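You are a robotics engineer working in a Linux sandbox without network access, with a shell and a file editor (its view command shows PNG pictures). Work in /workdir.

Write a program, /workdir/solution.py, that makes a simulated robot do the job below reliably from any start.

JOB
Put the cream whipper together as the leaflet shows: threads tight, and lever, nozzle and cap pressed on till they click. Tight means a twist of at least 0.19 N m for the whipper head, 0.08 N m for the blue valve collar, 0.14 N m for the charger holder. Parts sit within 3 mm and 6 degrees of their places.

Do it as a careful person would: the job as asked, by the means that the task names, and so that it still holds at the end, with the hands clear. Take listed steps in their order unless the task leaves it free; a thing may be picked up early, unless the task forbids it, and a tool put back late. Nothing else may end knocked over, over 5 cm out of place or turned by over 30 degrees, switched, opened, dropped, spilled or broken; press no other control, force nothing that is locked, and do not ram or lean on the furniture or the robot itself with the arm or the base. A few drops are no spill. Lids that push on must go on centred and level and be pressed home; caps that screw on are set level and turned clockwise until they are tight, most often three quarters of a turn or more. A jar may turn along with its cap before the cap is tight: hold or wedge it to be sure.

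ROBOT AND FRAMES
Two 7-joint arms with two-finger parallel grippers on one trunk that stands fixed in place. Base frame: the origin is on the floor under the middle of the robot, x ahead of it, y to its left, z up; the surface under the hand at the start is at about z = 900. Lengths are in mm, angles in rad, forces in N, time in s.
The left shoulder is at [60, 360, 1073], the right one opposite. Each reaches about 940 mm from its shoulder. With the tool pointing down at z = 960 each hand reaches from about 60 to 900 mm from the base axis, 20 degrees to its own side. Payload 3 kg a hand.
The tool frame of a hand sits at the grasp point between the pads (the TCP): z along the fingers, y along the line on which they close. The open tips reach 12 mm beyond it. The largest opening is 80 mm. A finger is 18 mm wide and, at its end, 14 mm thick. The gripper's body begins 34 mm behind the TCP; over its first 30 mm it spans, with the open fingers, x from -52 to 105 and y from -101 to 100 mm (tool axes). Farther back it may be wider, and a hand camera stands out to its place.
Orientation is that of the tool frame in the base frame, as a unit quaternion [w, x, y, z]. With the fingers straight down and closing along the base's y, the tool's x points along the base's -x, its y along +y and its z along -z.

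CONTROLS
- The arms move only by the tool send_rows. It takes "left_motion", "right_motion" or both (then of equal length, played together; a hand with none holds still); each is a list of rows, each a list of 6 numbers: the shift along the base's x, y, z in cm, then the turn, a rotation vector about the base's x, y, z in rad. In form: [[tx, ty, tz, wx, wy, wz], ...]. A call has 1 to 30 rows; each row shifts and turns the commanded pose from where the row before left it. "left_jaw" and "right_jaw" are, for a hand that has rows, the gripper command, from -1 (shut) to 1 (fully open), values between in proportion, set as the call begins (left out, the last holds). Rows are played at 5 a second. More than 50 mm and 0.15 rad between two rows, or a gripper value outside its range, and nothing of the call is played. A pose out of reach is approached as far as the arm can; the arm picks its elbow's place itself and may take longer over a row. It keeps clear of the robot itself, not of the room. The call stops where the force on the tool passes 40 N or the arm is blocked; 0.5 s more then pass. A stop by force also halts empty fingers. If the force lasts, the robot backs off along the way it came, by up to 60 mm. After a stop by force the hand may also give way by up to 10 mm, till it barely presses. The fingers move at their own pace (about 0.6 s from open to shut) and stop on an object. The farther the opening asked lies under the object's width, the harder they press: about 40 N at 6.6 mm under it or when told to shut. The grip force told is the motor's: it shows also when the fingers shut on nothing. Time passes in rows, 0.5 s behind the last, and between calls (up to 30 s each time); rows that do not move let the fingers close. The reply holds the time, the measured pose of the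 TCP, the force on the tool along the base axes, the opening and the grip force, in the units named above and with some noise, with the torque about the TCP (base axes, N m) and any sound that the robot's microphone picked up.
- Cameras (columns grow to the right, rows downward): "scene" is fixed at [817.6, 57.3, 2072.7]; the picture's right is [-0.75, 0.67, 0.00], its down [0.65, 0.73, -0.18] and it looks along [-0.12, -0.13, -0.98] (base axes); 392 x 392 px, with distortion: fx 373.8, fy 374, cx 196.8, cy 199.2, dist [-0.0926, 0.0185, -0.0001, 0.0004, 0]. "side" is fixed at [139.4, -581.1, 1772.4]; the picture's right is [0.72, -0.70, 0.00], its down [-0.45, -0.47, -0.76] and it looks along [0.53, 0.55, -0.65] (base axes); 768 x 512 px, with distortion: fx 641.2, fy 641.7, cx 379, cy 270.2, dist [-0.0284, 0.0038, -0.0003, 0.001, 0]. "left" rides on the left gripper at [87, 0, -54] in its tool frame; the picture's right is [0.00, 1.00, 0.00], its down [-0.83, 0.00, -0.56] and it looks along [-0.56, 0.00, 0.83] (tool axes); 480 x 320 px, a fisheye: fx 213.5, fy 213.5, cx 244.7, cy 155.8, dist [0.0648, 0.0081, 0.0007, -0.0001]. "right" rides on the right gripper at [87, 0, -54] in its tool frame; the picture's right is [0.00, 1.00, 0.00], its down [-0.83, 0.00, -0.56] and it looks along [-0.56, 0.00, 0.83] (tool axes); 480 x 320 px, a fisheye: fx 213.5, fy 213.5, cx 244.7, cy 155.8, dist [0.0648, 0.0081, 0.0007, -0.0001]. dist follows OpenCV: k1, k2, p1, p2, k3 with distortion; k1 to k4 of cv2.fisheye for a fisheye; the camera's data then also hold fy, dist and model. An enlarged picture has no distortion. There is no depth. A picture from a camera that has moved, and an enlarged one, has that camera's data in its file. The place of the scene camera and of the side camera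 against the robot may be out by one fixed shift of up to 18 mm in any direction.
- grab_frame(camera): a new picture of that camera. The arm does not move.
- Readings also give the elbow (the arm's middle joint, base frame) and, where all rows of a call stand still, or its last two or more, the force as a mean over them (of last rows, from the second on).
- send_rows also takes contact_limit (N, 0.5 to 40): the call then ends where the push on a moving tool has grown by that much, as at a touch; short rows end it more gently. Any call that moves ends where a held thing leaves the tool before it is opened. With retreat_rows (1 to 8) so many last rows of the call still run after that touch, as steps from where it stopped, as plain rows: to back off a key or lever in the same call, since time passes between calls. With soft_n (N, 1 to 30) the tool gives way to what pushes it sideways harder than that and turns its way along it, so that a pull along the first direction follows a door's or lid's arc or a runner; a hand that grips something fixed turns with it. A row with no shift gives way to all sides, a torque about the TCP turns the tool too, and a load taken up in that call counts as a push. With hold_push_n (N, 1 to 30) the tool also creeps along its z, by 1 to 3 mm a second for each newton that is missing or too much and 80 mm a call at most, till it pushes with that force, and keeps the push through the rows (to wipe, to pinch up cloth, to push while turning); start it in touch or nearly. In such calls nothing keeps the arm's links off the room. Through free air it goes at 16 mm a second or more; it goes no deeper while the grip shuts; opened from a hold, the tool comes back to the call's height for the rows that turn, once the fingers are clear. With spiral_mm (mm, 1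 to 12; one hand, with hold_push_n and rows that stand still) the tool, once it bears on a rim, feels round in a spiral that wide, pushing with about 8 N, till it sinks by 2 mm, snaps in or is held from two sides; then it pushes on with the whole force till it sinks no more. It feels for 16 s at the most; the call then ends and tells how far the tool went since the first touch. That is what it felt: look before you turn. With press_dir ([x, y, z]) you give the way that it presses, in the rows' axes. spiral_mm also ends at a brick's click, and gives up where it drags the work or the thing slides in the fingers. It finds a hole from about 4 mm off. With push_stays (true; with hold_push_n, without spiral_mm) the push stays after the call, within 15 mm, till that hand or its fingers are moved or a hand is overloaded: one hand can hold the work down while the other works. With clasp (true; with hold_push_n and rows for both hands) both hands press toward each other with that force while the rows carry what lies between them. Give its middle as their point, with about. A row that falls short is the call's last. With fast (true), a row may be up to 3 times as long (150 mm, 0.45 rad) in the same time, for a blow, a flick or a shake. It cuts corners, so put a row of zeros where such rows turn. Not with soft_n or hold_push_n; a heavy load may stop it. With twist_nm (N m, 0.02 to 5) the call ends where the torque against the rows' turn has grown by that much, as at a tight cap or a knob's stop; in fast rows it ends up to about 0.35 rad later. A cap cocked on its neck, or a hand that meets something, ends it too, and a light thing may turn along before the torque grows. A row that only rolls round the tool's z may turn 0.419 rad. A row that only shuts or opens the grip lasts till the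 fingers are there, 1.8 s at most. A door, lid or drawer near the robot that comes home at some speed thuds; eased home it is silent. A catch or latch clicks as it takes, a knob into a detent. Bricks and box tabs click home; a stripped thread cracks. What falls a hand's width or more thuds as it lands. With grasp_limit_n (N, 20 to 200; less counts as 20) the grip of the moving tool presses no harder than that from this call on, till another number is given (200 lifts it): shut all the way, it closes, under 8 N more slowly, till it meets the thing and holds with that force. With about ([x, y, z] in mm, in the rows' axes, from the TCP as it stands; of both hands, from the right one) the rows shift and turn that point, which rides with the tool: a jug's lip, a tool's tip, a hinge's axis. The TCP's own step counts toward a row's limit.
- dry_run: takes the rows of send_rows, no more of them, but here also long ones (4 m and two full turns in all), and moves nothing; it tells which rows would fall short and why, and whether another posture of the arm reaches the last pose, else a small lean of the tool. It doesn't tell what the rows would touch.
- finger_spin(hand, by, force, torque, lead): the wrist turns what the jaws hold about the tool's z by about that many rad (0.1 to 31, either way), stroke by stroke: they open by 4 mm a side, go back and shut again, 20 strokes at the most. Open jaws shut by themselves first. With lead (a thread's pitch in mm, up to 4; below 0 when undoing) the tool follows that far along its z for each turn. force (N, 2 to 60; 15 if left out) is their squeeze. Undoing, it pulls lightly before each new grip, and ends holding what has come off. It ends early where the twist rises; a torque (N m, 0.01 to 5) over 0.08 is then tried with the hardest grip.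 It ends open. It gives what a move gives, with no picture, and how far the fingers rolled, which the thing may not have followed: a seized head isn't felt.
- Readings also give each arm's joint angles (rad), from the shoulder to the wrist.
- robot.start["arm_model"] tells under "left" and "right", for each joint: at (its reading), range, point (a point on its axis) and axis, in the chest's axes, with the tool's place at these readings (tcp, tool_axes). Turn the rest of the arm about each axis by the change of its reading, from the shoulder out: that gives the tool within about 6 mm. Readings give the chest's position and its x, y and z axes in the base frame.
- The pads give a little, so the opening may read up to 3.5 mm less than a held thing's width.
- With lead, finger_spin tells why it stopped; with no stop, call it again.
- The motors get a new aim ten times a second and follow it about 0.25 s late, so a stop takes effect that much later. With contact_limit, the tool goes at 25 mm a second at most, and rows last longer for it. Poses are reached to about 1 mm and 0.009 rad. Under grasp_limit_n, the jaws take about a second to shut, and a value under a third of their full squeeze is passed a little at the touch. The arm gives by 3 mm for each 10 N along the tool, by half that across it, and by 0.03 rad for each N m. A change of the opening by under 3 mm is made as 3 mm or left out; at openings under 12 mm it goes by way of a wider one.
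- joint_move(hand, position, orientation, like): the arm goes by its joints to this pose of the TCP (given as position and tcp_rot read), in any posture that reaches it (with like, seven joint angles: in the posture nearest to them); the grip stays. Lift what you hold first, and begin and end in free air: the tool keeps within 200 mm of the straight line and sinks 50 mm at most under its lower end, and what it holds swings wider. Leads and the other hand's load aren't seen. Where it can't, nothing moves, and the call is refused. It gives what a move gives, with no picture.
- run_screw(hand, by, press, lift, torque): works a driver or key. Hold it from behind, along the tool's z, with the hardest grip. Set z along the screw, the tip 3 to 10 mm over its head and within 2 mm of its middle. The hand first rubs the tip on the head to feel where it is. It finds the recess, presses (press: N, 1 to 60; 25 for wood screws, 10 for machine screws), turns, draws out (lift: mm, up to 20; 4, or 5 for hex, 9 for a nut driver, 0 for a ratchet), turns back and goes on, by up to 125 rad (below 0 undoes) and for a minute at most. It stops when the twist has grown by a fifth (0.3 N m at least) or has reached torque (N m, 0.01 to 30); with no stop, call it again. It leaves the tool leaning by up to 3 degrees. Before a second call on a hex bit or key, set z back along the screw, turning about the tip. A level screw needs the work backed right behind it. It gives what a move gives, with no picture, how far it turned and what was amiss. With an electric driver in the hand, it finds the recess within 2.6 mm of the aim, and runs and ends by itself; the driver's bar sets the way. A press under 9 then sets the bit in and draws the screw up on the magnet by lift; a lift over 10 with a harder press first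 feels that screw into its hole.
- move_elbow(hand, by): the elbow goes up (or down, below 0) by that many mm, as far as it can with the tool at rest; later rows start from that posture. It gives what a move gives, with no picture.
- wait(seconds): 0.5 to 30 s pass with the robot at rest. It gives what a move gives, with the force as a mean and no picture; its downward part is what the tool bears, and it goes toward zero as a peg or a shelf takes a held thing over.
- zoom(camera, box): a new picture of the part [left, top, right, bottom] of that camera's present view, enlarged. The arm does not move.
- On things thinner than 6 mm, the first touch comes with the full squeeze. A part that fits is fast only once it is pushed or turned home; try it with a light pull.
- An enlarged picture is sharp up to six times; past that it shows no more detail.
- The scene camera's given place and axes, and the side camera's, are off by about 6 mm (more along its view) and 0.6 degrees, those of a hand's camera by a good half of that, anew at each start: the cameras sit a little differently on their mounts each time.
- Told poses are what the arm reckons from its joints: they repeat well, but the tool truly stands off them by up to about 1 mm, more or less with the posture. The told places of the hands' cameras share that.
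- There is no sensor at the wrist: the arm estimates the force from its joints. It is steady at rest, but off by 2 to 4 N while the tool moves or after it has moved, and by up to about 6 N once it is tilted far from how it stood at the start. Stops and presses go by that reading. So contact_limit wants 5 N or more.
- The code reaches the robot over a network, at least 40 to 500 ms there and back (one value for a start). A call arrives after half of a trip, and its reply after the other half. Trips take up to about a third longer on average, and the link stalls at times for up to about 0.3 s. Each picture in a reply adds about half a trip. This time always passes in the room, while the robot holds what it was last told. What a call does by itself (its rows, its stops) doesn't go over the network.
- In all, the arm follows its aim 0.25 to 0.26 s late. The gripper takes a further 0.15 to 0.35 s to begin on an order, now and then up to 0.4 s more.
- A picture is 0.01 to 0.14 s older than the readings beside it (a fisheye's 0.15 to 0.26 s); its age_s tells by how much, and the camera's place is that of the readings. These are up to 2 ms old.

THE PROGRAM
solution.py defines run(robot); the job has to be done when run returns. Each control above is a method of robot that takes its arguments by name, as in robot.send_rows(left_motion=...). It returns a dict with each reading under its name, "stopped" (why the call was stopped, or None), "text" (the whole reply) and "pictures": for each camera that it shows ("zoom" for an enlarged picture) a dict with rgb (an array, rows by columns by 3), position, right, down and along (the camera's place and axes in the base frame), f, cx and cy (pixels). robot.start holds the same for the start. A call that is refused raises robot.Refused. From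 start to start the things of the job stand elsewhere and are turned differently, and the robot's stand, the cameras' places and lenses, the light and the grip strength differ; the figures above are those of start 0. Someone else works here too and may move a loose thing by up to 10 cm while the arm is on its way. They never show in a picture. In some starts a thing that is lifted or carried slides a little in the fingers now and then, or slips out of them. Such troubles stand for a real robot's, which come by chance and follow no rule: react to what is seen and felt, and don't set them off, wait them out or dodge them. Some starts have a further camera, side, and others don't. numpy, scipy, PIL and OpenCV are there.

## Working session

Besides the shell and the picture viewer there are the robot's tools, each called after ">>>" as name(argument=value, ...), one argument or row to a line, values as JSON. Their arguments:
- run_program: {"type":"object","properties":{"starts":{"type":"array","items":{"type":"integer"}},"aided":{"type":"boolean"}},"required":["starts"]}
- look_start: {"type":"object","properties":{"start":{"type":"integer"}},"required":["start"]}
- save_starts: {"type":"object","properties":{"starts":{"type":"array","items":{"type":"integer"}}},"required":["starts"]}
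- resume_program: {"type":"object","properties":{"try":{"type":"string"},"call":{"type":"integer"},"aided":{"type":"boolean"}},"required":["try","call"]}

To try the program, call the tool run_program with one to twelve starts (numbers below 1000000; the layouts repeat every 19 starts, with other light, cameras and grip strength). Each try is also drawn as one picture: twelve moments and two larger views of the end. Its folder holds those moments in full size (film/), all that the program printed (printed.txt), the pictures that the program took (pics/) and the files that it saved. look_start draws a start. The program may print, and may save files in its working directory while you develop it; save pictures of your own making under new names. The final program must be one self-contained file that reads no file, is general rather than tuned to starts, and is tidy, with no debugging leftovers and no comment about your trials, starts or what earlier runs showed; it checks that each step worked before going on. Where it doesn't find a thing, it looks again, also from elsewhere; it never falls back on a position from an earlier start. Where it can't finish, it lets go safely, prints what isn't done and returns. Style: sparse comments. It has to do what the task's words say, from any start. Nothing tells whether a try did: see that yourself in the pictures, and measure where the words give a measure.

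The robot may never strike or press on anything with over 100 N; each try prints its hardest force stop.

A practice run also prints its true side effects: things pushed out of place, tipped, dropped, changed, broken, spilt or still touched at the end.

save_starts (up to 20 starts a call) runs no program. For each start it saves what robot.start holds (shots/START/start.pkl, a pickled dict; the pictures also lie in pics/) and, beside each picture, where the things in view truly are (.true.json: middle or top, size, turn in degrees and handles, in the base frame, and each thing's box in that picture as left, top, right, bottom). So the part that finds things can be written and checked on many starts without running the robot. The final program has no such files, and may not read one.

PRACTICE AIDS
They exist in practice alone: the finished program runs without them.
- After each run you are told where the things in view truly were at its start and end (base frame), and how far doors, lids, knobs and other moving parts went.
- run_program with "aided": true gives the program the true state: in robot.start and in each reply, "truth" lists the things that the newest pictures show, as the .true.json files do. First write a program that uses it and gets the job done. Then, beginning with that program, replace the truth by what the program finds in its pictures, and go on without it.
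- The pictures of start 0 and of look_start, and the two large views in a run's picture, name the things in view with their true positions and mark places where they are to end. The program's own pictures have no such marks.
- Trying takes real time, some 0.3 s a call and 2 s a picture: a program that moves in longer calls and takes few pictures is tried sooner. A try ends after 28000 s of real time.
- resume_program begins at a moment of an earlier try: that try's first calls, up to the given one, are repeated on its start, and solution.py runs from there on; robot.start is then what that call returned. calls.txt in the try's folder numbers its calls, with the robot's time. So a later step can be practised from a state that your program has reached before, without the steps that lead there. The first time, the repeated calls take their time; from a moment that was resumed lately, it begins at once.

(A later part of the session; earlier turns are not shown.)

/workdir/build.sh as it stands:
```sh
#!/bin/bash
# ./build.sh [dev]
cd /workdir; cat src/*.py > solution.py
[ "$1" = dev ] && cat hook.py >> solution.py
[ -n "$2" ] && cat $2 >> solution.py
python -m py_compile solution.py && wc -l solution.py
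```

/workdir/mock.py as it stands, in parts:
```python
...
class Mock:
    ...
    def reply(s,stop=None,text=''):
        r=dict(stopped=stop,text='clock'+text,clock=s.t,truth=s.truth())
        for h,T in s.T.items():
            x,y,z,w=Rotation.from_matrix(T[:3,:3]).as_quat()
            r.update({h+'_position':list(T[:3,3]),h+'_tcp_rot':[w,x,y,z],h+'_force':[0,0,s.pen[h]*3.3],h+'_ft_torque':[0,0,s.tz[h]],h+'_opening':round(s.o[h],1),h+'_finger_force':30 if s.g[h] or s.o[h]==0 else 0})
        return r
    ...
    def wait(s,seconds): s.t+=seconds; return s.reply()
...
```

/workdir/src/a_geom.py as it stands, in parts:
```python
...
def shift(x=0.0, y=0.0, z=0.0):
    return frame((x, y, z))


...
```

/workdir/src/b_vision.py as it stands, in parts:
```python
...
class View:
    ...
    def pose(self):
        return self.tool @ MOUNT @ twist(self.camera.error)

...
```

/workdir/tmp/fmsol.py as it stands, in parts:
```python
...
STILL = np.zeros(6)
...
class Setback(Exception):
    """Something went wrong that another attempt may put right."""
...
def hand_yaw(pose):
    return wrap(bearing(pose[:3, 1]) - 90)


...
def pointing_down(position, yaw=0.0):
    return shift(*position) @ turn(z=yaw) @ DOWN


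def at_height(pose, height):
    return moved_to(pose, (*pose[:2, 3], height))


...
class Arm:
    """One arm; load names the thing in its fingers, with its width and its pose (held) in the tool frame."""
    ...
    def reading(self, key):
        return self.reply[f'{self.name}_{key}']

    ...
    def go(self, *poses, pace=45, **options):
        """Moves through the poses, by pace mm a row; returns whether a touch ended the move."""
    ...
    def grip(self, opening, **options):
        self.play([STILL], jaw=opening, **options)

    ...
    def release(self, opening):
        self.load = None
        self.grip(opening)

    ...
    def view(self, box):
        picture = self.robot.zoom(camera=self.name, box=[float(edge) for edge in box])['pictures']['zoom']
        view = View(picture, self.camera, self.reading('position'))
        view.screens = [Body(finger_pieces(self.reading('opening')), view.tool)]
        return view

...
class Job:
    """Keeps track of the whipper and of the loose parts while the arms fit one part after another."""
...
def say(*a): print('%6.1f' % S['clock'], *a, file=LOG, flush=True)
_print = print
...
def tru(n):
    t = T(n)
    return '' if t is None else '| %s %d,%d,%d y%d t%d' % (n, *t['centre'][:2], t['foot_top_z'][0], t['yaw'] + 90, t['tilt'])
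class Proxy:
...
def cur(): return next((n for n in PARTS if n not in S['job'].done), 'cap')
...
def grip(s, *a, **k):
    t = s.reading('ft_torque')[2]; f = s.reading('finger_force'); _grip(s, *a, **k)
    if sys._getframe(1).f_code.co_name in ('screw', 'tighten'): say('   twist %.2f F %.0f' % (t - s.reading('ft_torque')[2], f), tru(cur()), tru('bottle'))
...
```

View /workdir/tmp/m.png

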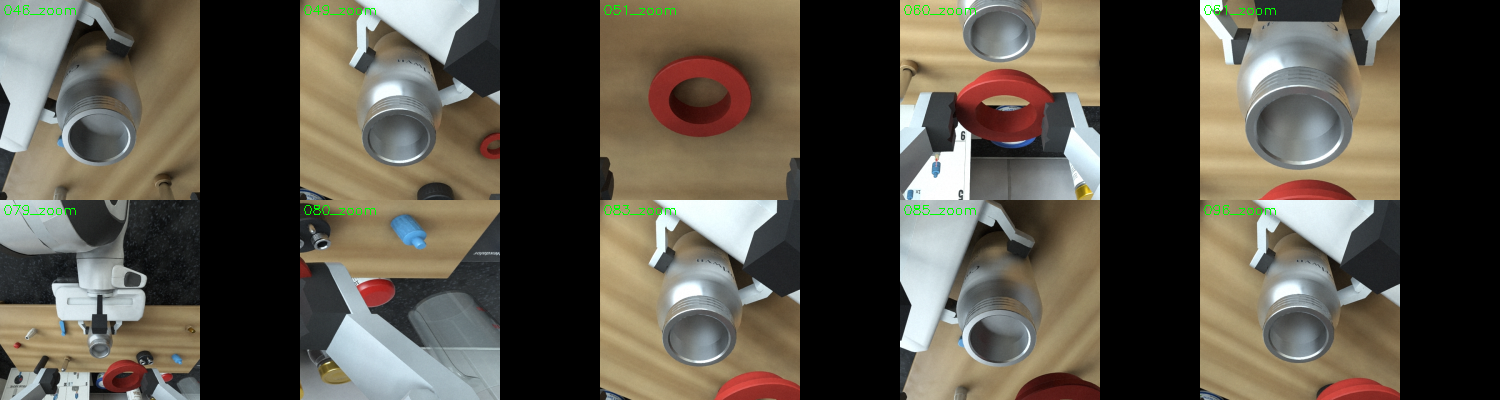

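```bash
cd /workdir && cat > tmp/verbose.py <<'EOF'
_play = Arm.play
def play(s, *a, **k):
    try: return _play(s, *a, **k)
    finally:
        if cur() in ('gasket', 'charger') and s is S['job'].worker:
            say('      .', [f.name for f in traceback.extract_stack() if f.name in vars(Job)][-1], s.pose[:3, 3], 'F', np.array(s.reading('force')), 'o', s.reading('opening'), s.reading('finger_force'), tru(cur()))
Arm.play = play
_add = Job.add
def add(j, n):
    if n == 'holder': raise Setback('enough')
    _add(j, n)
Job.add = add
_sf = Job.slide_free
def sf(j, n):
    if len(j.hindered) > 1: raise RuntimeError('enough')
    _sf(j, n)
Job.slide_free = sf
EOF
./build.sh dev tmp/verbose.py
```

```text
1561 solution.py
```

>>> run_program(
  starts=[201,205,211],
  aided=true,
)

```text
start 201: the program ran to its end; ended at 500 s after 269 calls; force stops 0; side effects: none; picture: runs/026_start201/film.png
truly, at the start (base frame, mm): whipper bottle middle [660.0, -60.0, 1033.0], turned -90.0 degrees; red gasket middle [600.0, 90.0, 969.0], turned -90.0 degrees; brass valve middle [600.0, 210.0, 977.0], turned -90.0 degrees; cream charger middle [745.0, -210.0, 997.0], turned -90.0 degrees; whipper head middle [730.0, 95.0, 982.0], turned -90.0 degrees; blue valve collar middle [730.0, 220.0, 983.0], turned -90.0 degrees; blue lever middle [601.0, -200.0, 972.0], turned -90.0 degrees; charger holder middle [745.0, -300.0, 1000.0], turned -90.0 degrees; white nozzle middle [615.0, -300.0, 986.0], turned -90.0 degrees; red nozzle cap middle [675.0, -380.0, 972.0], turned -90.0 degrees
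truly, at the end (base frame, mm): whipper bottle middle [579.0, -22.0, 1033.0], turned -82.0 degrees; red gasket middle [579.0, -22.0, 1099.0], turned -97.0 degrees; brass valve middle [577.0, -37.0, 1125.0], turned -84.0 degrees; cream charger middle [582.0, -7.0, 1145.0], turned -55.0 degrees; whipper head middle [579.0, -22.0, 1106.0], turned 80.0 degrees; blue valve collar middle [577.0, -37.0, 1132.0], turned -85.0 degrees; blue lever middle [617.0, -29.0, 1121.0], turned 80.0 degrees; charger holder middle [745.0, -300.0, 1000.0], turned -90.0 degrees; white nozzle middle [615.0, -300.0, 986.0], turned -90.0 degrees; red nozzle cap middle [675.0, -380.0, 972.0], turned -90.0 degrees; kitchen scale tare button middle [664.0, 365.0, 919.0], slid to -0.0 (shut 0.0, open 2.0); silicone spatula middle [590.0, 620.0, 906.0], turned -90.0 degrees
truly, parts that move: kitchen scale tare button slides from 0 (shut) to 2 (open) mm: -0 at the start, -0 to -0 on the way, -0 at the end; dial turns from 0 (shut) to 355 (open) degrees: 0 at the start, 0 to 0 on the way, 0 at the end
gasket: in place (+0.1 mm)
head: tight at 0.61 N m (+0.7 mm)
valve: in place (+0.4 mm)
collar: tight at 0.35 N m (-0.3 mm)
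lever: clicked on (-0.7 mm)
charger: in place (+0.3 mm)
Stopped: enough.
Not fitted: holder, nozzle, cap.

start 205: the program ran to its end; ended at 690 s after 296 calls; force stops 0; side effects: none; picture: runs/026_start205/film.png
truly, at the start (base frame, mm): whipper bottle middle [660.0, -60.0, 1033.0], turned -90.0 degrees; red gasket middle [600.0, 90.0, 969.0], turned -90.0 degrees; brass valve middle [600.0, 210.0, 977.0], turned -90.0 degrees; cream charger middle [745.0, -210.0, 997.0], turned -90.0 degrees; whipper head middle [730.0, 95.0, 982.0], turned -90.0 degrees; blue valve collar middle [730.0, 220.0, 983.0], turned -90.0 degrees; blue lever middle [601.0, -200.0, 972.0], turned -90.0 degrees; charger holder middle [745.0, -300.0, 1000.0], turned -90.0 degrees; white nozzle middle [615.0, -300.0, 986.0], turned -90.0 degrees; red nozzle cap middle [675.0, -380.0, 972.0], turned -90.0 degrees
truly, at the end (base frame, mm): whipper bottle middle [583.0, -12.0, 1033.0], turned -101.0 degrees; red gasket middle [583.0, -12.0, 1099.0], turned 4.0 degrees; brass valve middle [581.0, -27.0, 1125.0], turned -84.0 degrees; cream charger middle [586.0, 2.0, 1145.0], turned -57.0 degrees; whipper head middle [583.0, -12.0, 1106.0], turned 79.0 degrees; blue valve collar middle [580.0, -27.0, 1132.0], turned -70.0 degrees; blue lever middle [621.0, -19.0, 1121.0], turned 79.0 degrees; charger holder middle [745.0, -300.0, 1000.0], turned -90.0 degrees; white nozzle middle [615.0, -300.0, 986.0], turned -90.0 degrees; red nozzle cap middle [675.0, -380.0, 972.0], turned -90.0 degrees; kitchen scale tare button middle [664.0, 365.0, 919.0], slid to -0.0 (shut 0.0, open 2.0); silicone spatula middle [590.0, 620.0, 906.0], turned -90.0 degrees
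truly, parts that move: kitchen scale tare button slides from 0 (shut) to 2 (open) mm: -0 at the start, -0 to -0 on the way, -0 at the end; dial turns from 0 (shut) to 355 (open) degrees: 0 at the start, 0 to 0 on the way, 0 at the end
gasket: in place (+1.6 mm)
head: tight at 0.83 N m (+2.0 mm)
valve: in place (+1.8 mm)
collar: tight at 0.36 N m (+1.2 mm)
lever: it has turned in the fingers
lever: the lever is not in the fingers
lever: it has to be gripped from another side
lever: clicked on (-1.6 mm)
charger: in place (-0.5 mm)
Stopped: enough.
Not fitted: holder, nozzle, cap.

start 211: the program ran to its end; ended at 532 s after 263 calls; force stops 0; side effects: none; picture: runs/026_start211/film.png
truly, at the start (base frame, mm): whipper bottle middle [660.0, -10.0, 1033.0], turned -90.0 degrees; red gasket middle [600.0, 140.0, 969.0], turned -90.0 degrees; brass valve middle [600.0, 260.0, 977.0], turned -90.0 degrees; cream charger middle [745.0, -160.0, 997.0], turned -90.0 degrees; whipper head middle [730.0, 145.0, 982.0], turned -90.0 degrees; blue valve collar middle [730.0, 270.0, 983.0], turned -90.0 degrees; blue lever middle [601.0, -150.0, 972.0], turned -90.0 degrees; charger holder middle [745.0, -250.0, 1000.0], turned -90.0 degrees; white nozzle middle [615.0, -250.0, 986.0], turned -90.0 degrees; red nozzle cap middle [675.0, -330.0, 972.0], turned -90.0 degrees; kitchen scale tare button middle [664.0, 415.0, 919.0], slid to -0.0 (shut 0.0, open 2.0)
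truly, at the end (base frame, mm): whipper bottle middle [580.0, 30.0, 1033.0], turned -101.0 degrees; red gasket middle [579.0, 30.0, 1099.0], turned -101.0 degrees; brass valve middle [577.0, 15.0, 1125.0], turned -85.0 degrees; cream charger middle [582.0, 45.0, 1145.0], turned -57.0 degrees; whipper head middle [580.0, 30.0, 1106.0], turned 79.0 degrees; blue valve collar middle [577.0, 15.0, 1132.0], turned -86.0 degrees; blue lever middle [617.0, 22.0, 1121.0], turned 78.0 degrees; charger holder middle [745.0, -250.0, 1000.0], turned -90.0 degrees; white nozzle middle [615.0, -250.0, 986.0], turned -90.0 degrees; red nozzle cap middle [675.0, -330.0, 972.0], turned -90.0 degrees; kitchen scale tare button middle [664.0, 415.0, 919.0], slid to -0.0 (shut 0.0, open 2.0)
truly, parts that move: kitchen scale tare button slides from 0 (shut) to 2 (open) mm: -0 at the start, -0 to -0 on the way, -0 at the end; dial turns from 0 (shut) to 355 (open) degrees: 0 at the start, 0 to 0 on the way, 0 at the end
gasket: in place (-0.3 mm)
head: tight at 0.46 N m (+0.3 mm)
valve: in place (+0.1 mm)
collar: tight at 0.33 N m (-0.4 mm)
lever: it is no longer where it was seen
lever: clicked on (-0.6 mm)
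charger: in place (+0.4 mm)
Stopped: enough.
Not fitted: holder, nozzle, cap.
```

```bash
cd /workdir; grep -h " \. \(close_on\|pick\|bring\|lower\|fasten\|probe\) .*gasket" runs/026_start211/log.txt runs/026_start205/log.txt | cut -c1-150; cat > tmp/r1.py <<'EOF'
def run(robot):
    robot.start['pictures'] = {h: robot.grab_frame(camera=h)['pictures'][h] for h in ('left', 'right')}
    R = Proxy(robot); j = Job(R); a = j.arms[0]; a.play([STILL])
    def show(t): _print(t, a.pose[:3, 3], 'y%.0f' % hand_yaw(a.pose), 'F', np.array(a.reading('force')), 'o', a.reading('opening'), a.reading('finger_force'), tru('gasket'), tru('bottle')); a.view((185, 125, 305, 245))
    show('at')
    a.play([STILL] * 3, hold_push_n=10, spiral_mm=3, press_dir=[0, 0, -1]); show('spiral')
    a.release(55); show('open')
    a.go(shift(z=20) @ a.pose); show('up')
EOF
./build.sh dev tmp/r1.py
```

```text
  69.8       . pick [ 601.   139.9 1019.3] F [ 0.4  0.  -0.2] o 59.0 0.0 | gasket 600,140,964 y0 t0
  71.3       . close_on [ 599.3  140.2 1007.3] F [-0.3 -0.2  1.2] o 59.0 0.2 | gasket 600,140,964 y0 t0
  73.2       . close_on [599.3 140.  984.5] F [-0.5 -0.5  1.1] o 59.0 0.0 | gasket 600,140,964 y0 t0
  74.5       . close_on [599.2 139.8 979.1] F [-0.5  0.5  0.8] o 59.0 0.1 | gasket 600,140,964 y0 t0
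  75.8       . close_on [599.2 139.8 979.5] F [-0.5  0.5  1.2] o 28.1 2.0 | gasket 600,140,964 y0 t0
  77.3       . pick [ 598.9  139.8 1004.2] F [-0.2 -0.4 -1.3] o 28.1 1.9 | gasket 599,140,989 y0 t0
  80.9       . bring [ 578.2  -30.  1159.2] F [ 0.  -0.5  0.1] o 28.1 2.0 | gasket 579,-30,1144 y-2 t0
  85.0       . lower [ 577.5  -30.2 1126.4] F [ 0.3 -1.6  0.4] o 28.1 2.3 | gasket 578,-31,1111 y-2 t0
  87.9       . lower [ 577.5  -30.4 1113.9] F [ 0.9 -1.6  0.8] o 28.1 3.3 | gasket 578,-31,1098 y-2 t1
  89.2       . fasten [ 577.5  -30.4 1113.8] F [ 0.5 -1.6  0.3] o 55.1 0.0 | gasket 578,-31,1094 y-2 t0
  90.5       . probe [ 577.   -30.1 1134.8] F [ 0.5 -1.2 -1.4] o 55.1 0.1 | gasket 578,-31,1094 y-2 t0
  92.0       . probe [ 577.7  -30.8 1134.8] F [-1.4 -0.8  0.9] o 55.1 0.0 | gasket 578,-31,1094 y-2 t0
  93.3       . probe [ 577.7  -30.8 1134.9] F [-1.4 -0.6  1. ] o 22.1 0.2 | gasket 578,-31,1094 y-2 t0
  96.6       . probe [ 577.7  -31.  1116.7] F [-0.2 -0.6  1.6] o 22.1 0.1 | gasket 578,-31,1094 y-2 t0
  98.1       . probe [ 578.4  -30.7 1137. ] F [-1.1 -0.5 -0.5] o 22.1 0.0 | gasket 578,-31,1094 y-2 t0
  78.2       . pick [ 603.1   85.7 1019.6] F [-0.5  0.6 -0.6] o 59.0 0.0 | gasket 600,90,964 y0 t0
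  80.2       . close_on [ 601.6   90.4 1007.1] F [-0.2  0.1 -0.5] o 59.0 0.1 | gasket 600,90,964 y0 t0
  82.3       . close_on [600.4  90.1 984.8] F [-0.4  0.5  0.1] o 59.0 0.0 | gasket 600,90,964 y0 t0
  83.8       . close_on [600.9  90.9 979.2] F [ 0.7  0.  -0.8] o 59.0 0.2 | gasket 600,90,964 y0 t0
  85.3       . close_on [601.   90.9 979.5] F [ 0.6  0.2 -0.2] o 27.7 2.6 | gasket 600,90,964 y0 t0
  87.0       . pick [ 600.6   91.  1003.9] F [ 0.4 -1.8 -1.2] o 27.7 2.7 | gasket 600,90,988 y0 t0
  92.8       . bring [ 583.5  -70.5 1159.8] F [ 0.2  0.6 -1.5] o 27.7 2.2 | gasket 584,-70,1144 y105 t0
  97.7       . lower [ 583.4  -71.  1127.5] F [ 0.  -0.2  1.5] o 27.7 2.5 | gasket 584,-71,1112 y106 t1
 100.7       . lower [ 583.4  -71.6 1115.7] F [-0.4  0.1  0.6] o 27.7 2.2 | gasket 584,-72,1096 y106 t2
 102.2       . fasten [ 583.3  -71.7 1115.7] F [-0.2 -0.3  0.2] o 54.8 0.1 | gasket 584,-72,1094 y105 t0
 103.7       . probe [ 583.1  -71.8 1135.5] F [-0.2 -0.8 -1.4] o 54.8 0.1 | gasket 584,-71,1094 y106 t0
 105.4       . probe [ 584.5  -71.4 1135. ] F [-0.4 -2.  -0.6] o 54.8 0.0 | gasket 584,-71,1094 y106 t0
 107.1       . probe [ 584.4  -71.4 1135.1] F [-0.4 -2.  -0.4] o 21.8 0.1 | gasket 584,-71,1094 y106 t0
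 110.4       . probe [ 584.6  -70.8 1118.6] F [0.7 1.  1.3] o 21.8 0.0 | gasket 584,-71,1094 y106 t0
 112.1       . probe [ 584.5  -71.  1138.3] F [ 0.8  0.2 -0.2] o 21.8 0.0 | gasket 584,-71,1094 y106 t0
1552 solution.py
```

>>> resume_program(
  try="025_start211",
  call=53,
  aided=true,
)

```text
start 211: the program ran to its end; ended at 114 s after 10 calls; force stops 0; side effects: whipper bottle is still touched; whipper gasket is still touched; picture: runs/027_start211/film.png
truly, at the start (base frame, mm): whipper bottle middle [660.0, -10.0, 1033.0], turned -90.0 degrees; red gasket middle [600.0, 140.0, 969.0], turned -90.0 degrees; brass valve middle [600.0, 260.0, 977.0], turned -90.0 degrees; cream charger middle [745.0, -160.0, 997.0], turned -90.0 degrees; whipper head middle [730.0, 145.0, 982.0], turned -90.0 degrees; blue valve collar middle [730.0, 270.0, 983.0], turned -90.0 degrees; blue lever middle [601.0, -150.0, 972.0], turned -90.0 degrees; charger holder middle [745.0, -250.0, 1000.0], turned -90.0 degrees; white nozzle middle [615.0, -250.0, 986.0], turned -90.0 degrees; red nozzle cap middle [675.0, -330.0, 972.0], turned -90.0 degrees; kitchen scale tare button middle [664.0, 415.0, 919.0], slid to -0.0 (shut 0.0, open 2.0)
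truly, at the end (base frame, mm): whipper bottle middle [579.0, -30.0, 1033.0], turned -89.0 degrees; red gasket middle [579.0, -21.0, 1120.0], turned -89.0 degrees; brass valve middle [600.0, 260.0, 977.0], turned -90.0 degrees; cream charger middle [745.0, -160.0, 997.0], turned -90.0 degrees; whipper head middle [730.0, 145.0, 982.0], turned -90.0 degrees; blue valve collar middle [730.0, 270.0, 983.0], turned -90.0 degrees; blue lever middle [601.0, -150.0, 972.0], turned -90.0 degrees; charger holder middle [745.0, -250.0, 1000.0], turned -90.0 degrees; white nozzle middle [615.0, -250.0, 986.0], turned -90.0 degrees; red nozzle cap middle [675.0, -330.0, 972.0], turned -90.0 degrees; pastry board middle [685.0, -10.0, 938.0], turned -90.0 degrees; lid middle [960.0, 0.0, 944.0], turned -82.0 degrees; cream cheese tub middle [960.0, 0.0, 923.0], turned -82.0 degrees
truly, parts that move: kitchen scale tare button slides from 0 (shut) to 2 (open) mm: -0 at the start, -0 to -0 on the way, -0 at the end; dial turns from 0 (shut) to 355 (open) degrees: 0 at the start, 0 to 0 on the way, 0 at the end
at [ 579.2  -29.9 1117.3] y1 F [-0.1 -1.2  1.1] o 36.2 24.5 | gasket 580,-27,1101 y1 t2 | bottle 579,-30,964 y0 t0
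spiral [ 578.3  -33.2 1113.7] y1 F [0.2 0.8 7.2] o 36.4 24.2 | gasket 579,-30,1098 y1 t1 | bottle 579,-30,964 y1 t0
open [ 577.3  -36.3 1113.8] y0 F [ 1.9 -5.4 -0.5] o 54.2 0.1 | gasket 578,-25,1098 y1 t4 | bottle 578,-27,964 y1 t1
up [ 578.7  -33.6 1128.7] y1 F [ 0.9 -0.5 -0.5] o 55.4 0.2 | gasket 579,-21,1113 y1 t5 | bottle 579,-30,964 y1 t0
```

```bash
cd /workdir; cat > tmp/r0.py <<'EOF'
def setup(robot, n='gasket', k=0):
    robot.start['pictures'] = {h: robot.grab_frame(camera=h)['pictures'][h] for h in ('left', 'right')}
    R = Proxy(robot); j = Job(R); a = j.arms[k]
    _print('reply', a.reading('opening'), a.reading('finger_force'))
    a.play([STILL])
    def show(t, pic=False):
        _print(t, a.pose[:3, 3], 'F', np.array(a.reading('force')), 'o', a.reading('opening'), a.reading('finger_force'), tru(n))
        if pic: a.view((185, 125, 305, 245))
    return j, a, show
EOF
cat tmp/r0.py > tmp/r1.py; cat >> tmp/r1.py <<'EOF'
def run(robot):
    j, a, show = setup(robot)
    show('at', 1)
    a.release(55); show('open', 1)
    a.grip(27); show('regrip', 1)
    a.release(55); show('open')
    a.go(shift(z=20) @ a.pose); show('up')
EOF
./build.sh dev tmp/r1.py
```

```text
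1560 solution.py
```

>>> resume_program(
  try="025_start211",
  call=46,
  aided=true,
)

```text
start 211: the program ran to its end; ended at 85 s after 10 calls; force stops 0; side effects: whipper bottle is still touched; picture: runs/028_start211/film.png
truly, at the start (base frame, mm): whipper bottle middle [660.0, -10.0, 1033.0], turned -90.0 degrees; red gasket middle [600.0, 140.0, 969.0], turned -90.0 degrees; brass valve middle [600.0, 260.0, 977.0], turned -90.0 degrees; cream charger middle [745.0, -160.0, 997.0], turned -90.0 degrees; whipper head middle [730.0, 145.0, 982.0], turned -90.0 degrees; blue valve collar middle [730.0, 270.0, 983.0], turned -90.0 degrees; blue lever middle [601.0, -150.0, 972.0], turned -90.0 degrees; charger holder middle [745.0, -250.0, 1000.0], turned -90.0 degrees; white nozzle middle [615.0, -250.0, 986.0], turned -90.0 degrees; red nozzle cap middle [675.0, -330.0, 972.0], turned -90.0 degrees; kitchen scale tare button middle [664.0, 415.0, 919.0], slid to -0.0 (shut 0.0, open 2.0)
truly, at the end (base frame, mm): whipper bottle middle [579.0, -30.0, 1033.0], turned -90.0 degrees; red gasket middle [600.0, 140.0, 969.0], turned -90.0 degrees; brass valve middle [600.0, 260.0, 977.0], turned -90.0 degrees; cream charger middle [745.0, -160.0, 997.0], turned -90.0 degrees; whipper head middle [730.0, 145.0, 982.0], turned -90.0 degrees; blue valve collar middle [730.0, 270.0, 983.0], turned -90.0 degrees; blue lever middle [601.0, -150.0, 972.0], turned -90.0 degrees; charger holder middle [745.0, -250.0, 1000.0], turned -90.0 degrees; white nozzle middle [615.0, -250.0, 986.0], turned -90.0 degrees; red nozzle cap middle [675.0, -330.0, 972.0], turned -90.0 degrees; pastry board middle [685.0, -10.0, 938.0],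 turned -90.0 degrees; dial middle [890.0, 300.0, 948.0], turned to 0.0 degrees (shut 0.0, open 355.0); kitchen timer middle [890.0, 300.0, 917.0], turned -90.0 degrees; kitchen scale middle [750.0, 470.0, 909.0], turned -90.0 degrees; lid middle [960.0, 0.0, 944.0], turned -82.0 degrees; cream cheese tub middle [960.0, 0.0, 923.0], turned -82.0 degrees
truly, parts that move: kitchen scale tare button slides from 0 (shut) to 2 (open) mm: -0 at the start, -0 to -0 on the way, -0 at the end; dial turns from 0 (shut) to 355 (open) degrees: 0 at the start, 0 to 0 on the way, 0 at the end
reply 28.3 3.2
at [599.5 140.6 979.4] F [0.5 0.9 2.1] o 28.3 3.2 | gasket 600,141,964 y0 t0
open [599.2 140.7 978.3] F [ 0.5 -0.2  0.4] o 55.3 0.0 | gasket 600,140,964 y0 t0
regrip [599.2 140.3 979.1] F [ 0.7 -0.2  0.4] o 26.5 4.0 | gasket 600,140,964 y0 t0
open [599.2 140.3 979.1] F [ 0.7 -0.1 -0.1] o 55.4 0.0 | gasket 600,140,964 y0 t0
up [599.  140.6 998.6] F [ 1.2 -0.6 -1.2] o 55.4 0.1 | gasket 600,140,964 y0 t0
```

```bash
cd /workdir && cat tmp/r0.py > tmp/r1.py; cat >> tmp/r1.py <<'EOF'
def run(robot):
    j, a, show = setup(robot)
    show('at', 1)
    a.reply.update(j.robot.wait(seconds=2)); show('waited')
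    a.go(pointing_down((600, 140, a.pose[2, 3])), pointing_down((600, 140, 1000))); show('back')
    a.go(pointing_down((600, 140, 977)), pace=3, contact_limit=7); show('down')
    a.release(55); show('open', 1)
    a.grip(27); show('regrip', 1)
    a.release(55); show('open')
    a.go(shift(z=20) @ a.pose); show('up')
    a.go(pointing_down((600, 140, 977)), pace=3, contact_limit=7); show('down')
    a.play([STILL] * 4, hold_push_n=20); show('pushed')
    a.go(shift(z=20) @ a.pose); show('up')
EOF
./build.sh dev tmp/r1.py
```

```text
1566 solution.py
```

>>> resume_program(
  try="025_start211",
  call=48,
  aided=true,
)

```text
start 211: the program ran to its end; ended at 102 s after 16 calls; force stops 1, the hardest at 40 N; side effects: whipper bottle is still touched; picture: runs/029_start211/film.png
truly, at the start (base frame, mm): whipper bottle middle [660.0, -10.0, 1033.0], turned -90.0 degrees; red gasket middle [600.0, 140.0, 969.0], turned -90.0 degrees; brass valve middle [600.0, 260.0, 977.0], turned -90.0 degrees; cream charger middle [745.0, -160.0, 997.0], turned -90.0 degrees; whipper head middle [730.0, 145.0, 982.0], turned -90.0 degrees; blue valve collar middle [730.0, 270.0, 983.0], turned -90.0 degrees; blue lever middle [601.0, -150.0, 972.0], turned -90.0 degrees; charger holder middle [745.0, -250.0, 1000.0], turned -90.0 degrees; white nozzle middle [615.0, -250.0, 986.0], turned -90.0 degrees; red nozzle cap middle [675.0, -330.0, 972.0], turned -90.0 degrees; kitchen scale tare button middle [664.0, 415.0, 919.0], slid to -0.0 (shut 0.0, open 2.0)
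truly, at the end (base frame, mm): whipper bottle middle [579.0, -30.0, 1033.0], turned -90.0 degrees; red gasket middle [601.0, 140.0, 969.0], turned -86.0 degrees; brass valve middle [600.0, 260.0, 977.0], turned -90.0 degrees; cream charger middle [745.0, -160.0, 997.0], turned -90.0 degrees; whipper head middle [730.0, 145.0, 982.0], turned -90.0 degrees; blue valve collar middle [730.0, 270.0, 983.0], turned -90.0 degrees; blue lever middle [601.0, -150.0, 972.0], turned -90.0 degrees; charger holder middle [745.0, -250.0, 1000.0], turned -90.0 degrees; white nozzle middle [615.0, -250.0, 986.0], turned -90.0 degrees; red nozzle cap middle [675.0, -330.0, 972.0], turned -90.0 degrees; pastry board middle [685.0, -10.0, 938.0], turned -90.0 degrees; dial middle [890.0, 300.0, 948.0], turned to 0.0 degrees (shut 0.0, open 355.0); kitchen timer middle [890.0, 300.0, 917.0], turned -90.0 degrees; kitchen scale middle [750.0, 470.0, 909.0], turned -90.0 degrees; lid middle [960.0, 0.0, 944.0], turned -82.0 degrees; cream cheese tub middle [960.0, 0.0, 923.0], turned -82.0 degrees
truly, parts that move: kitchen scale tare button slides from 0 (shut) to 2 (open) mm: -0 at the start, -0 to -0 on the way, -0 at the end; dial turns from 0 (shut) to 355 (open) degrees: 0 at the start, 0 to 0 on the way, 0 at the end
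reply 28.1 2.7
at [ 579.4  -29.9 1159.9] F [ 0.2  0.  -0.5] o 28.1 3.1 | gasket 580,-30,1144 y1 t1
waited [ 579.4  -29.9 1159.9] F [ 0.1  0.  -0.5] o 28.1 2.3 | gasket 580,-30,1144 y1 t1
back [ 599.6  141.1 1000.2] F [ 0.4 -0.6  0.5] o 28.1 3.2 | gasket 600,141,984 y0 t0
down [600.6 139.8 977.4] F [-1.  -0.4  4.3] o 28.3 3.0 | gasket 601,140,964 y3 t0
open [599.8 139.8 976.3] F [-0.6 -0.4  1.2] o 55.1 0.1 | gasket 601,140,964 y3 t0
regrip [599.7 139.7 976.8] F [-0.8 -0.5  1.8] o 28.3 2.4 | gasket 601,140,964 y4 t0
open [599.7 139.8 976.8] F [-0.7 -0.2  0.7] o 55.3 0.1 | gasket 601,140,964 y4 t0
up [600.5 139.7 996.1] F [-1.  -0.1 -0.2] o 55.3 0.0 | gasket 601,140,964 y4 t0
down [600.  139.8 977.4] F [ 0.1 -1.1  1.4] o 55.3 0.0 | gasket 601,140,964 y4 t0
pushed [600.1 140.  975.8] F [-0.3 -0.9  0.5] o 55.3 0.0 | gasket 601,140,964 y4 t0
up [600.  139.9 995.4] F [-0.2 -0.5 -1.3] o 55.3 0.1 | gasket 601,140,964 y4 t0
```

```bash
cd /workdir && cat tmp/r0.py > tmp/r1.py; cat >> tmp/r1.py <<'EOF'
def run(robot):
    j, a, show = setup(robot)
    show('at', 1)
    a.go(at_height(a.pose, 1109), pace=2, contact_limit=7); show('touch')
    a.release(55); show('open', 1)
    a.go(shift(z=20) @ a.pose); show('up')
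EOF
./build.sh dev tmp/r1.py
```

```text
1559 solution.py
```

>>> resume_program(
  try="025_start211",
  call=51,
  aided=true,
)

```text
start 211: the program ran to its end; ended at 94 s after 8 calls; force stops 0; side effects: whipper bottle is still touched; whipper gasket is still touched; picture: runs/030_start211/film.png
truly, at the start (base frame, mm): whipper bottle middle [660.0, -10.0, 1033.0], turned -90.0 degrees; red gasket middle [600.0, 140.0, 969.0], turned -90.0 degrees; brass valve middle [600.0, 260.0, 977.0], turned -90.0 degrees; cream charger middle [745.0, -160.0, 997.0], turned -90.0 degrees; whipper head middle [730.0, 145.0, 982.0], turned -90.0 degrees; blue valve collar middle [730.0, 270.0, 983.0], turned -90.0 degrees; blue lever middle [601.0, -150.0, 972.0], turned -90.0 degrees; charger holder middle [745.0, -250.0, 1000.0], turned -90.0 degrees; white nozzle middle [615.0, -250.0, 986.0], turned -90.0 degrees; red nozzle cap middle [675.0, -330.0, 972.0], turned -90.0 degrees; kitchen scale tare button middle [664.0, 415.0, 919.0], slid to -0.0 (shut 0.0, open 2.0)
truly, at the end (base frame, mm): whipper bottle middle [579.0, -29.0, 1033.0], turned -89.0 degrees; red gasket middle [580.0, -17.0, 1129.0], turned -88.0 degrees; brass valve middle [600.0, 260.0, 977.0], turned -90.0 degrees; cream charger middle [745.0, -160.0, 997.0], turned -90.0 degrees; whipper head middle [730.0, 145.0, 982.0], turned -90.0 degrees; blue valve collar middle [730.0, 270.0, 983.0], turned -90.0 degrees; blue lever middle [601.0, -150.0, 972.0], turned -90.0 degrees; charger holder middle [745.0, -250.0, 1000.0], turned -90.0 degrees; white nozzle middle [615.0, -250.0, 986.0], turned -90.0 degrees; red nozzle cap middle [675.0, -330.0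, 972.0], turned -90.0 degrees; pastry board middle [685.0, -10.0, 938.0], turned -90.0 degrees; lid middle [960.0, 0.0, 944.0], turned -82.0 degrees; cream cheese tub middle [960.0, 0.0, 923.0], turned -82.0 degrees
truly, parts that move: kitchen scale tare button slides from 0 (shut) to 2 (open) mm: -0 at the start, -0 to -0 on the way, -0 at the end; dial turns from 0 (shut) to 355 (open) degrees: 0 at the start, 0 to 0 on the way, 0 at the end
reply 36.2 24.1
at [ 579.8  -30.  1127.3] F [-0.1 -0.7  0.9] o 36.2 24.3 | gasket 580,-27,1111 y2 t2
touch [ 579.7  -29.9 1117.4] F [-0.5 -0.8  2.2] o 36.2 24.1 | gasket 580,-27,1101 y2 t2
open [ 579.7  -29.8 1117.4] F [-0.4 -0.4  0.7] o 55.1 0.0 | gasket 580,-17,1102 y2 t0
up [ 579.9  -29.4 1137.3] F [-0.2 -1.2 -0.5] o 55.1 0.1 | gasket 580,-17,1122 y2 t4
```

>>> resume_program(
  try="025_start211",
  call=52,
  aided=true,
)

```text
start 211: the program ran to its end; ended at 96 s after 8 calls; force stops 0; side effects: whipper bottle is still touched; whipper gasket is still touched; picture: runs/031_start211/film.png
truly, at the start (base frame, mm): whipper bottle middle [660.0, -10.0, 1033.0], turned -90.0 degrees; red gasket middle [600.0, 140.0, 969.0], turned -90.0 degrees; brass valve middle [600.0, 260.0, 977.0], turned -90.0 degrees; cream charger middle [745.0, -160.0, 997.0], turned -90.0 degrees; whipper head middle [730.0, 145.0, 982.0], turned -90.0 degrees; blue valve collar middle [730.0, 270.0, 983.0], turned -90.0 degrees; blue lever middle [601.0, -150.0, 972.0], turned -90.0 degrees; charger holder middle [745.0, -250.0, 1000.0], turned -90.0 degrees; white nozzle middle [615.0, -250.0, 986.0], turned -90.0 degrees; red nozzle cap middle [675.0, -330.0, 972.0], turned -90.0 degrees; kitchen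 scale tare button middle [664.0, 415.0, 919.0], slid to -0.0 (shut 0.0, open 2.0)
truly, at the end (base frame, mm): whipper bottle middle [579.0, -30.0, 1033.0], turned -89.0 degrees; red gasket middle [579.0, -17.0, 1129.0], turned -89.0 degrees; brass valve middle [600.0, 260.0, 977.0], turned -90.0 degrees; cream charger middle [745.0, -160.0, 997.0], turned -90.0 degrees; whipper head middle [730.0, 145.0, 982.0], turned -90.0 degrees; blue valve collar middle [730.0, 270.0, 983.0], turned -90.0 degrees; blue lever middle [601.0, -150.0, 972.0], turned -90.0 degrees; charger holder middle [745.0, -250.0, 1000.0], turned -90.0 degrees; white nozzle middle [615.0, -250.0, 986.0], turned -90.0 degrees; red nozzle cap middle [675.0, -330.0, 972.0], turned -90.0 degrees; pastry board middle [685.0, -10.0, 938.0], turned -90.0 degrees; lid middle [960.0, 0.0, 944.0], turned -82.0 degrees; cream cheese tub middle [960.0, 0.0, 923.0], turned -82.0 degrees
truly, parts that move: kitchen scale tare button slides from 0 (shut) to 2 (open) mm: -0 at the start, -0 to -0 on the way, -0 at the end
reply 36.2 24.1
at [ 579.8  -29.9 1117.4] F [-0.4 -0.4  1.2] o 36.2 24.3 | gasket 580,-27,1101 y2 t2
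touch [ 579.8  -29.9 1117.4] F [-0.8 -0.6  1.2] o 36.2 24.4 | gasket 580,-27,1101 y2 t2
open [ 579.9  -29.8 1117.3] F [-0.5 -0.7 -0.3] o 55.1 0.0 | gasket 580,-17,1102 y1 t0
up [ 578.9  -29.5 1137.2] F [ 1.1 -0.4 -1.4] o 55.1 0.0 | gasket 579,-18,1122 y1 t4
```

```bash
cd /workdir; wc -l src/*.py
```

```text
  167 src/a_geom.py
  422 src/b_vision.py
  226 src/c_arm.py
  631 src/d_job.py
 1446 total
```

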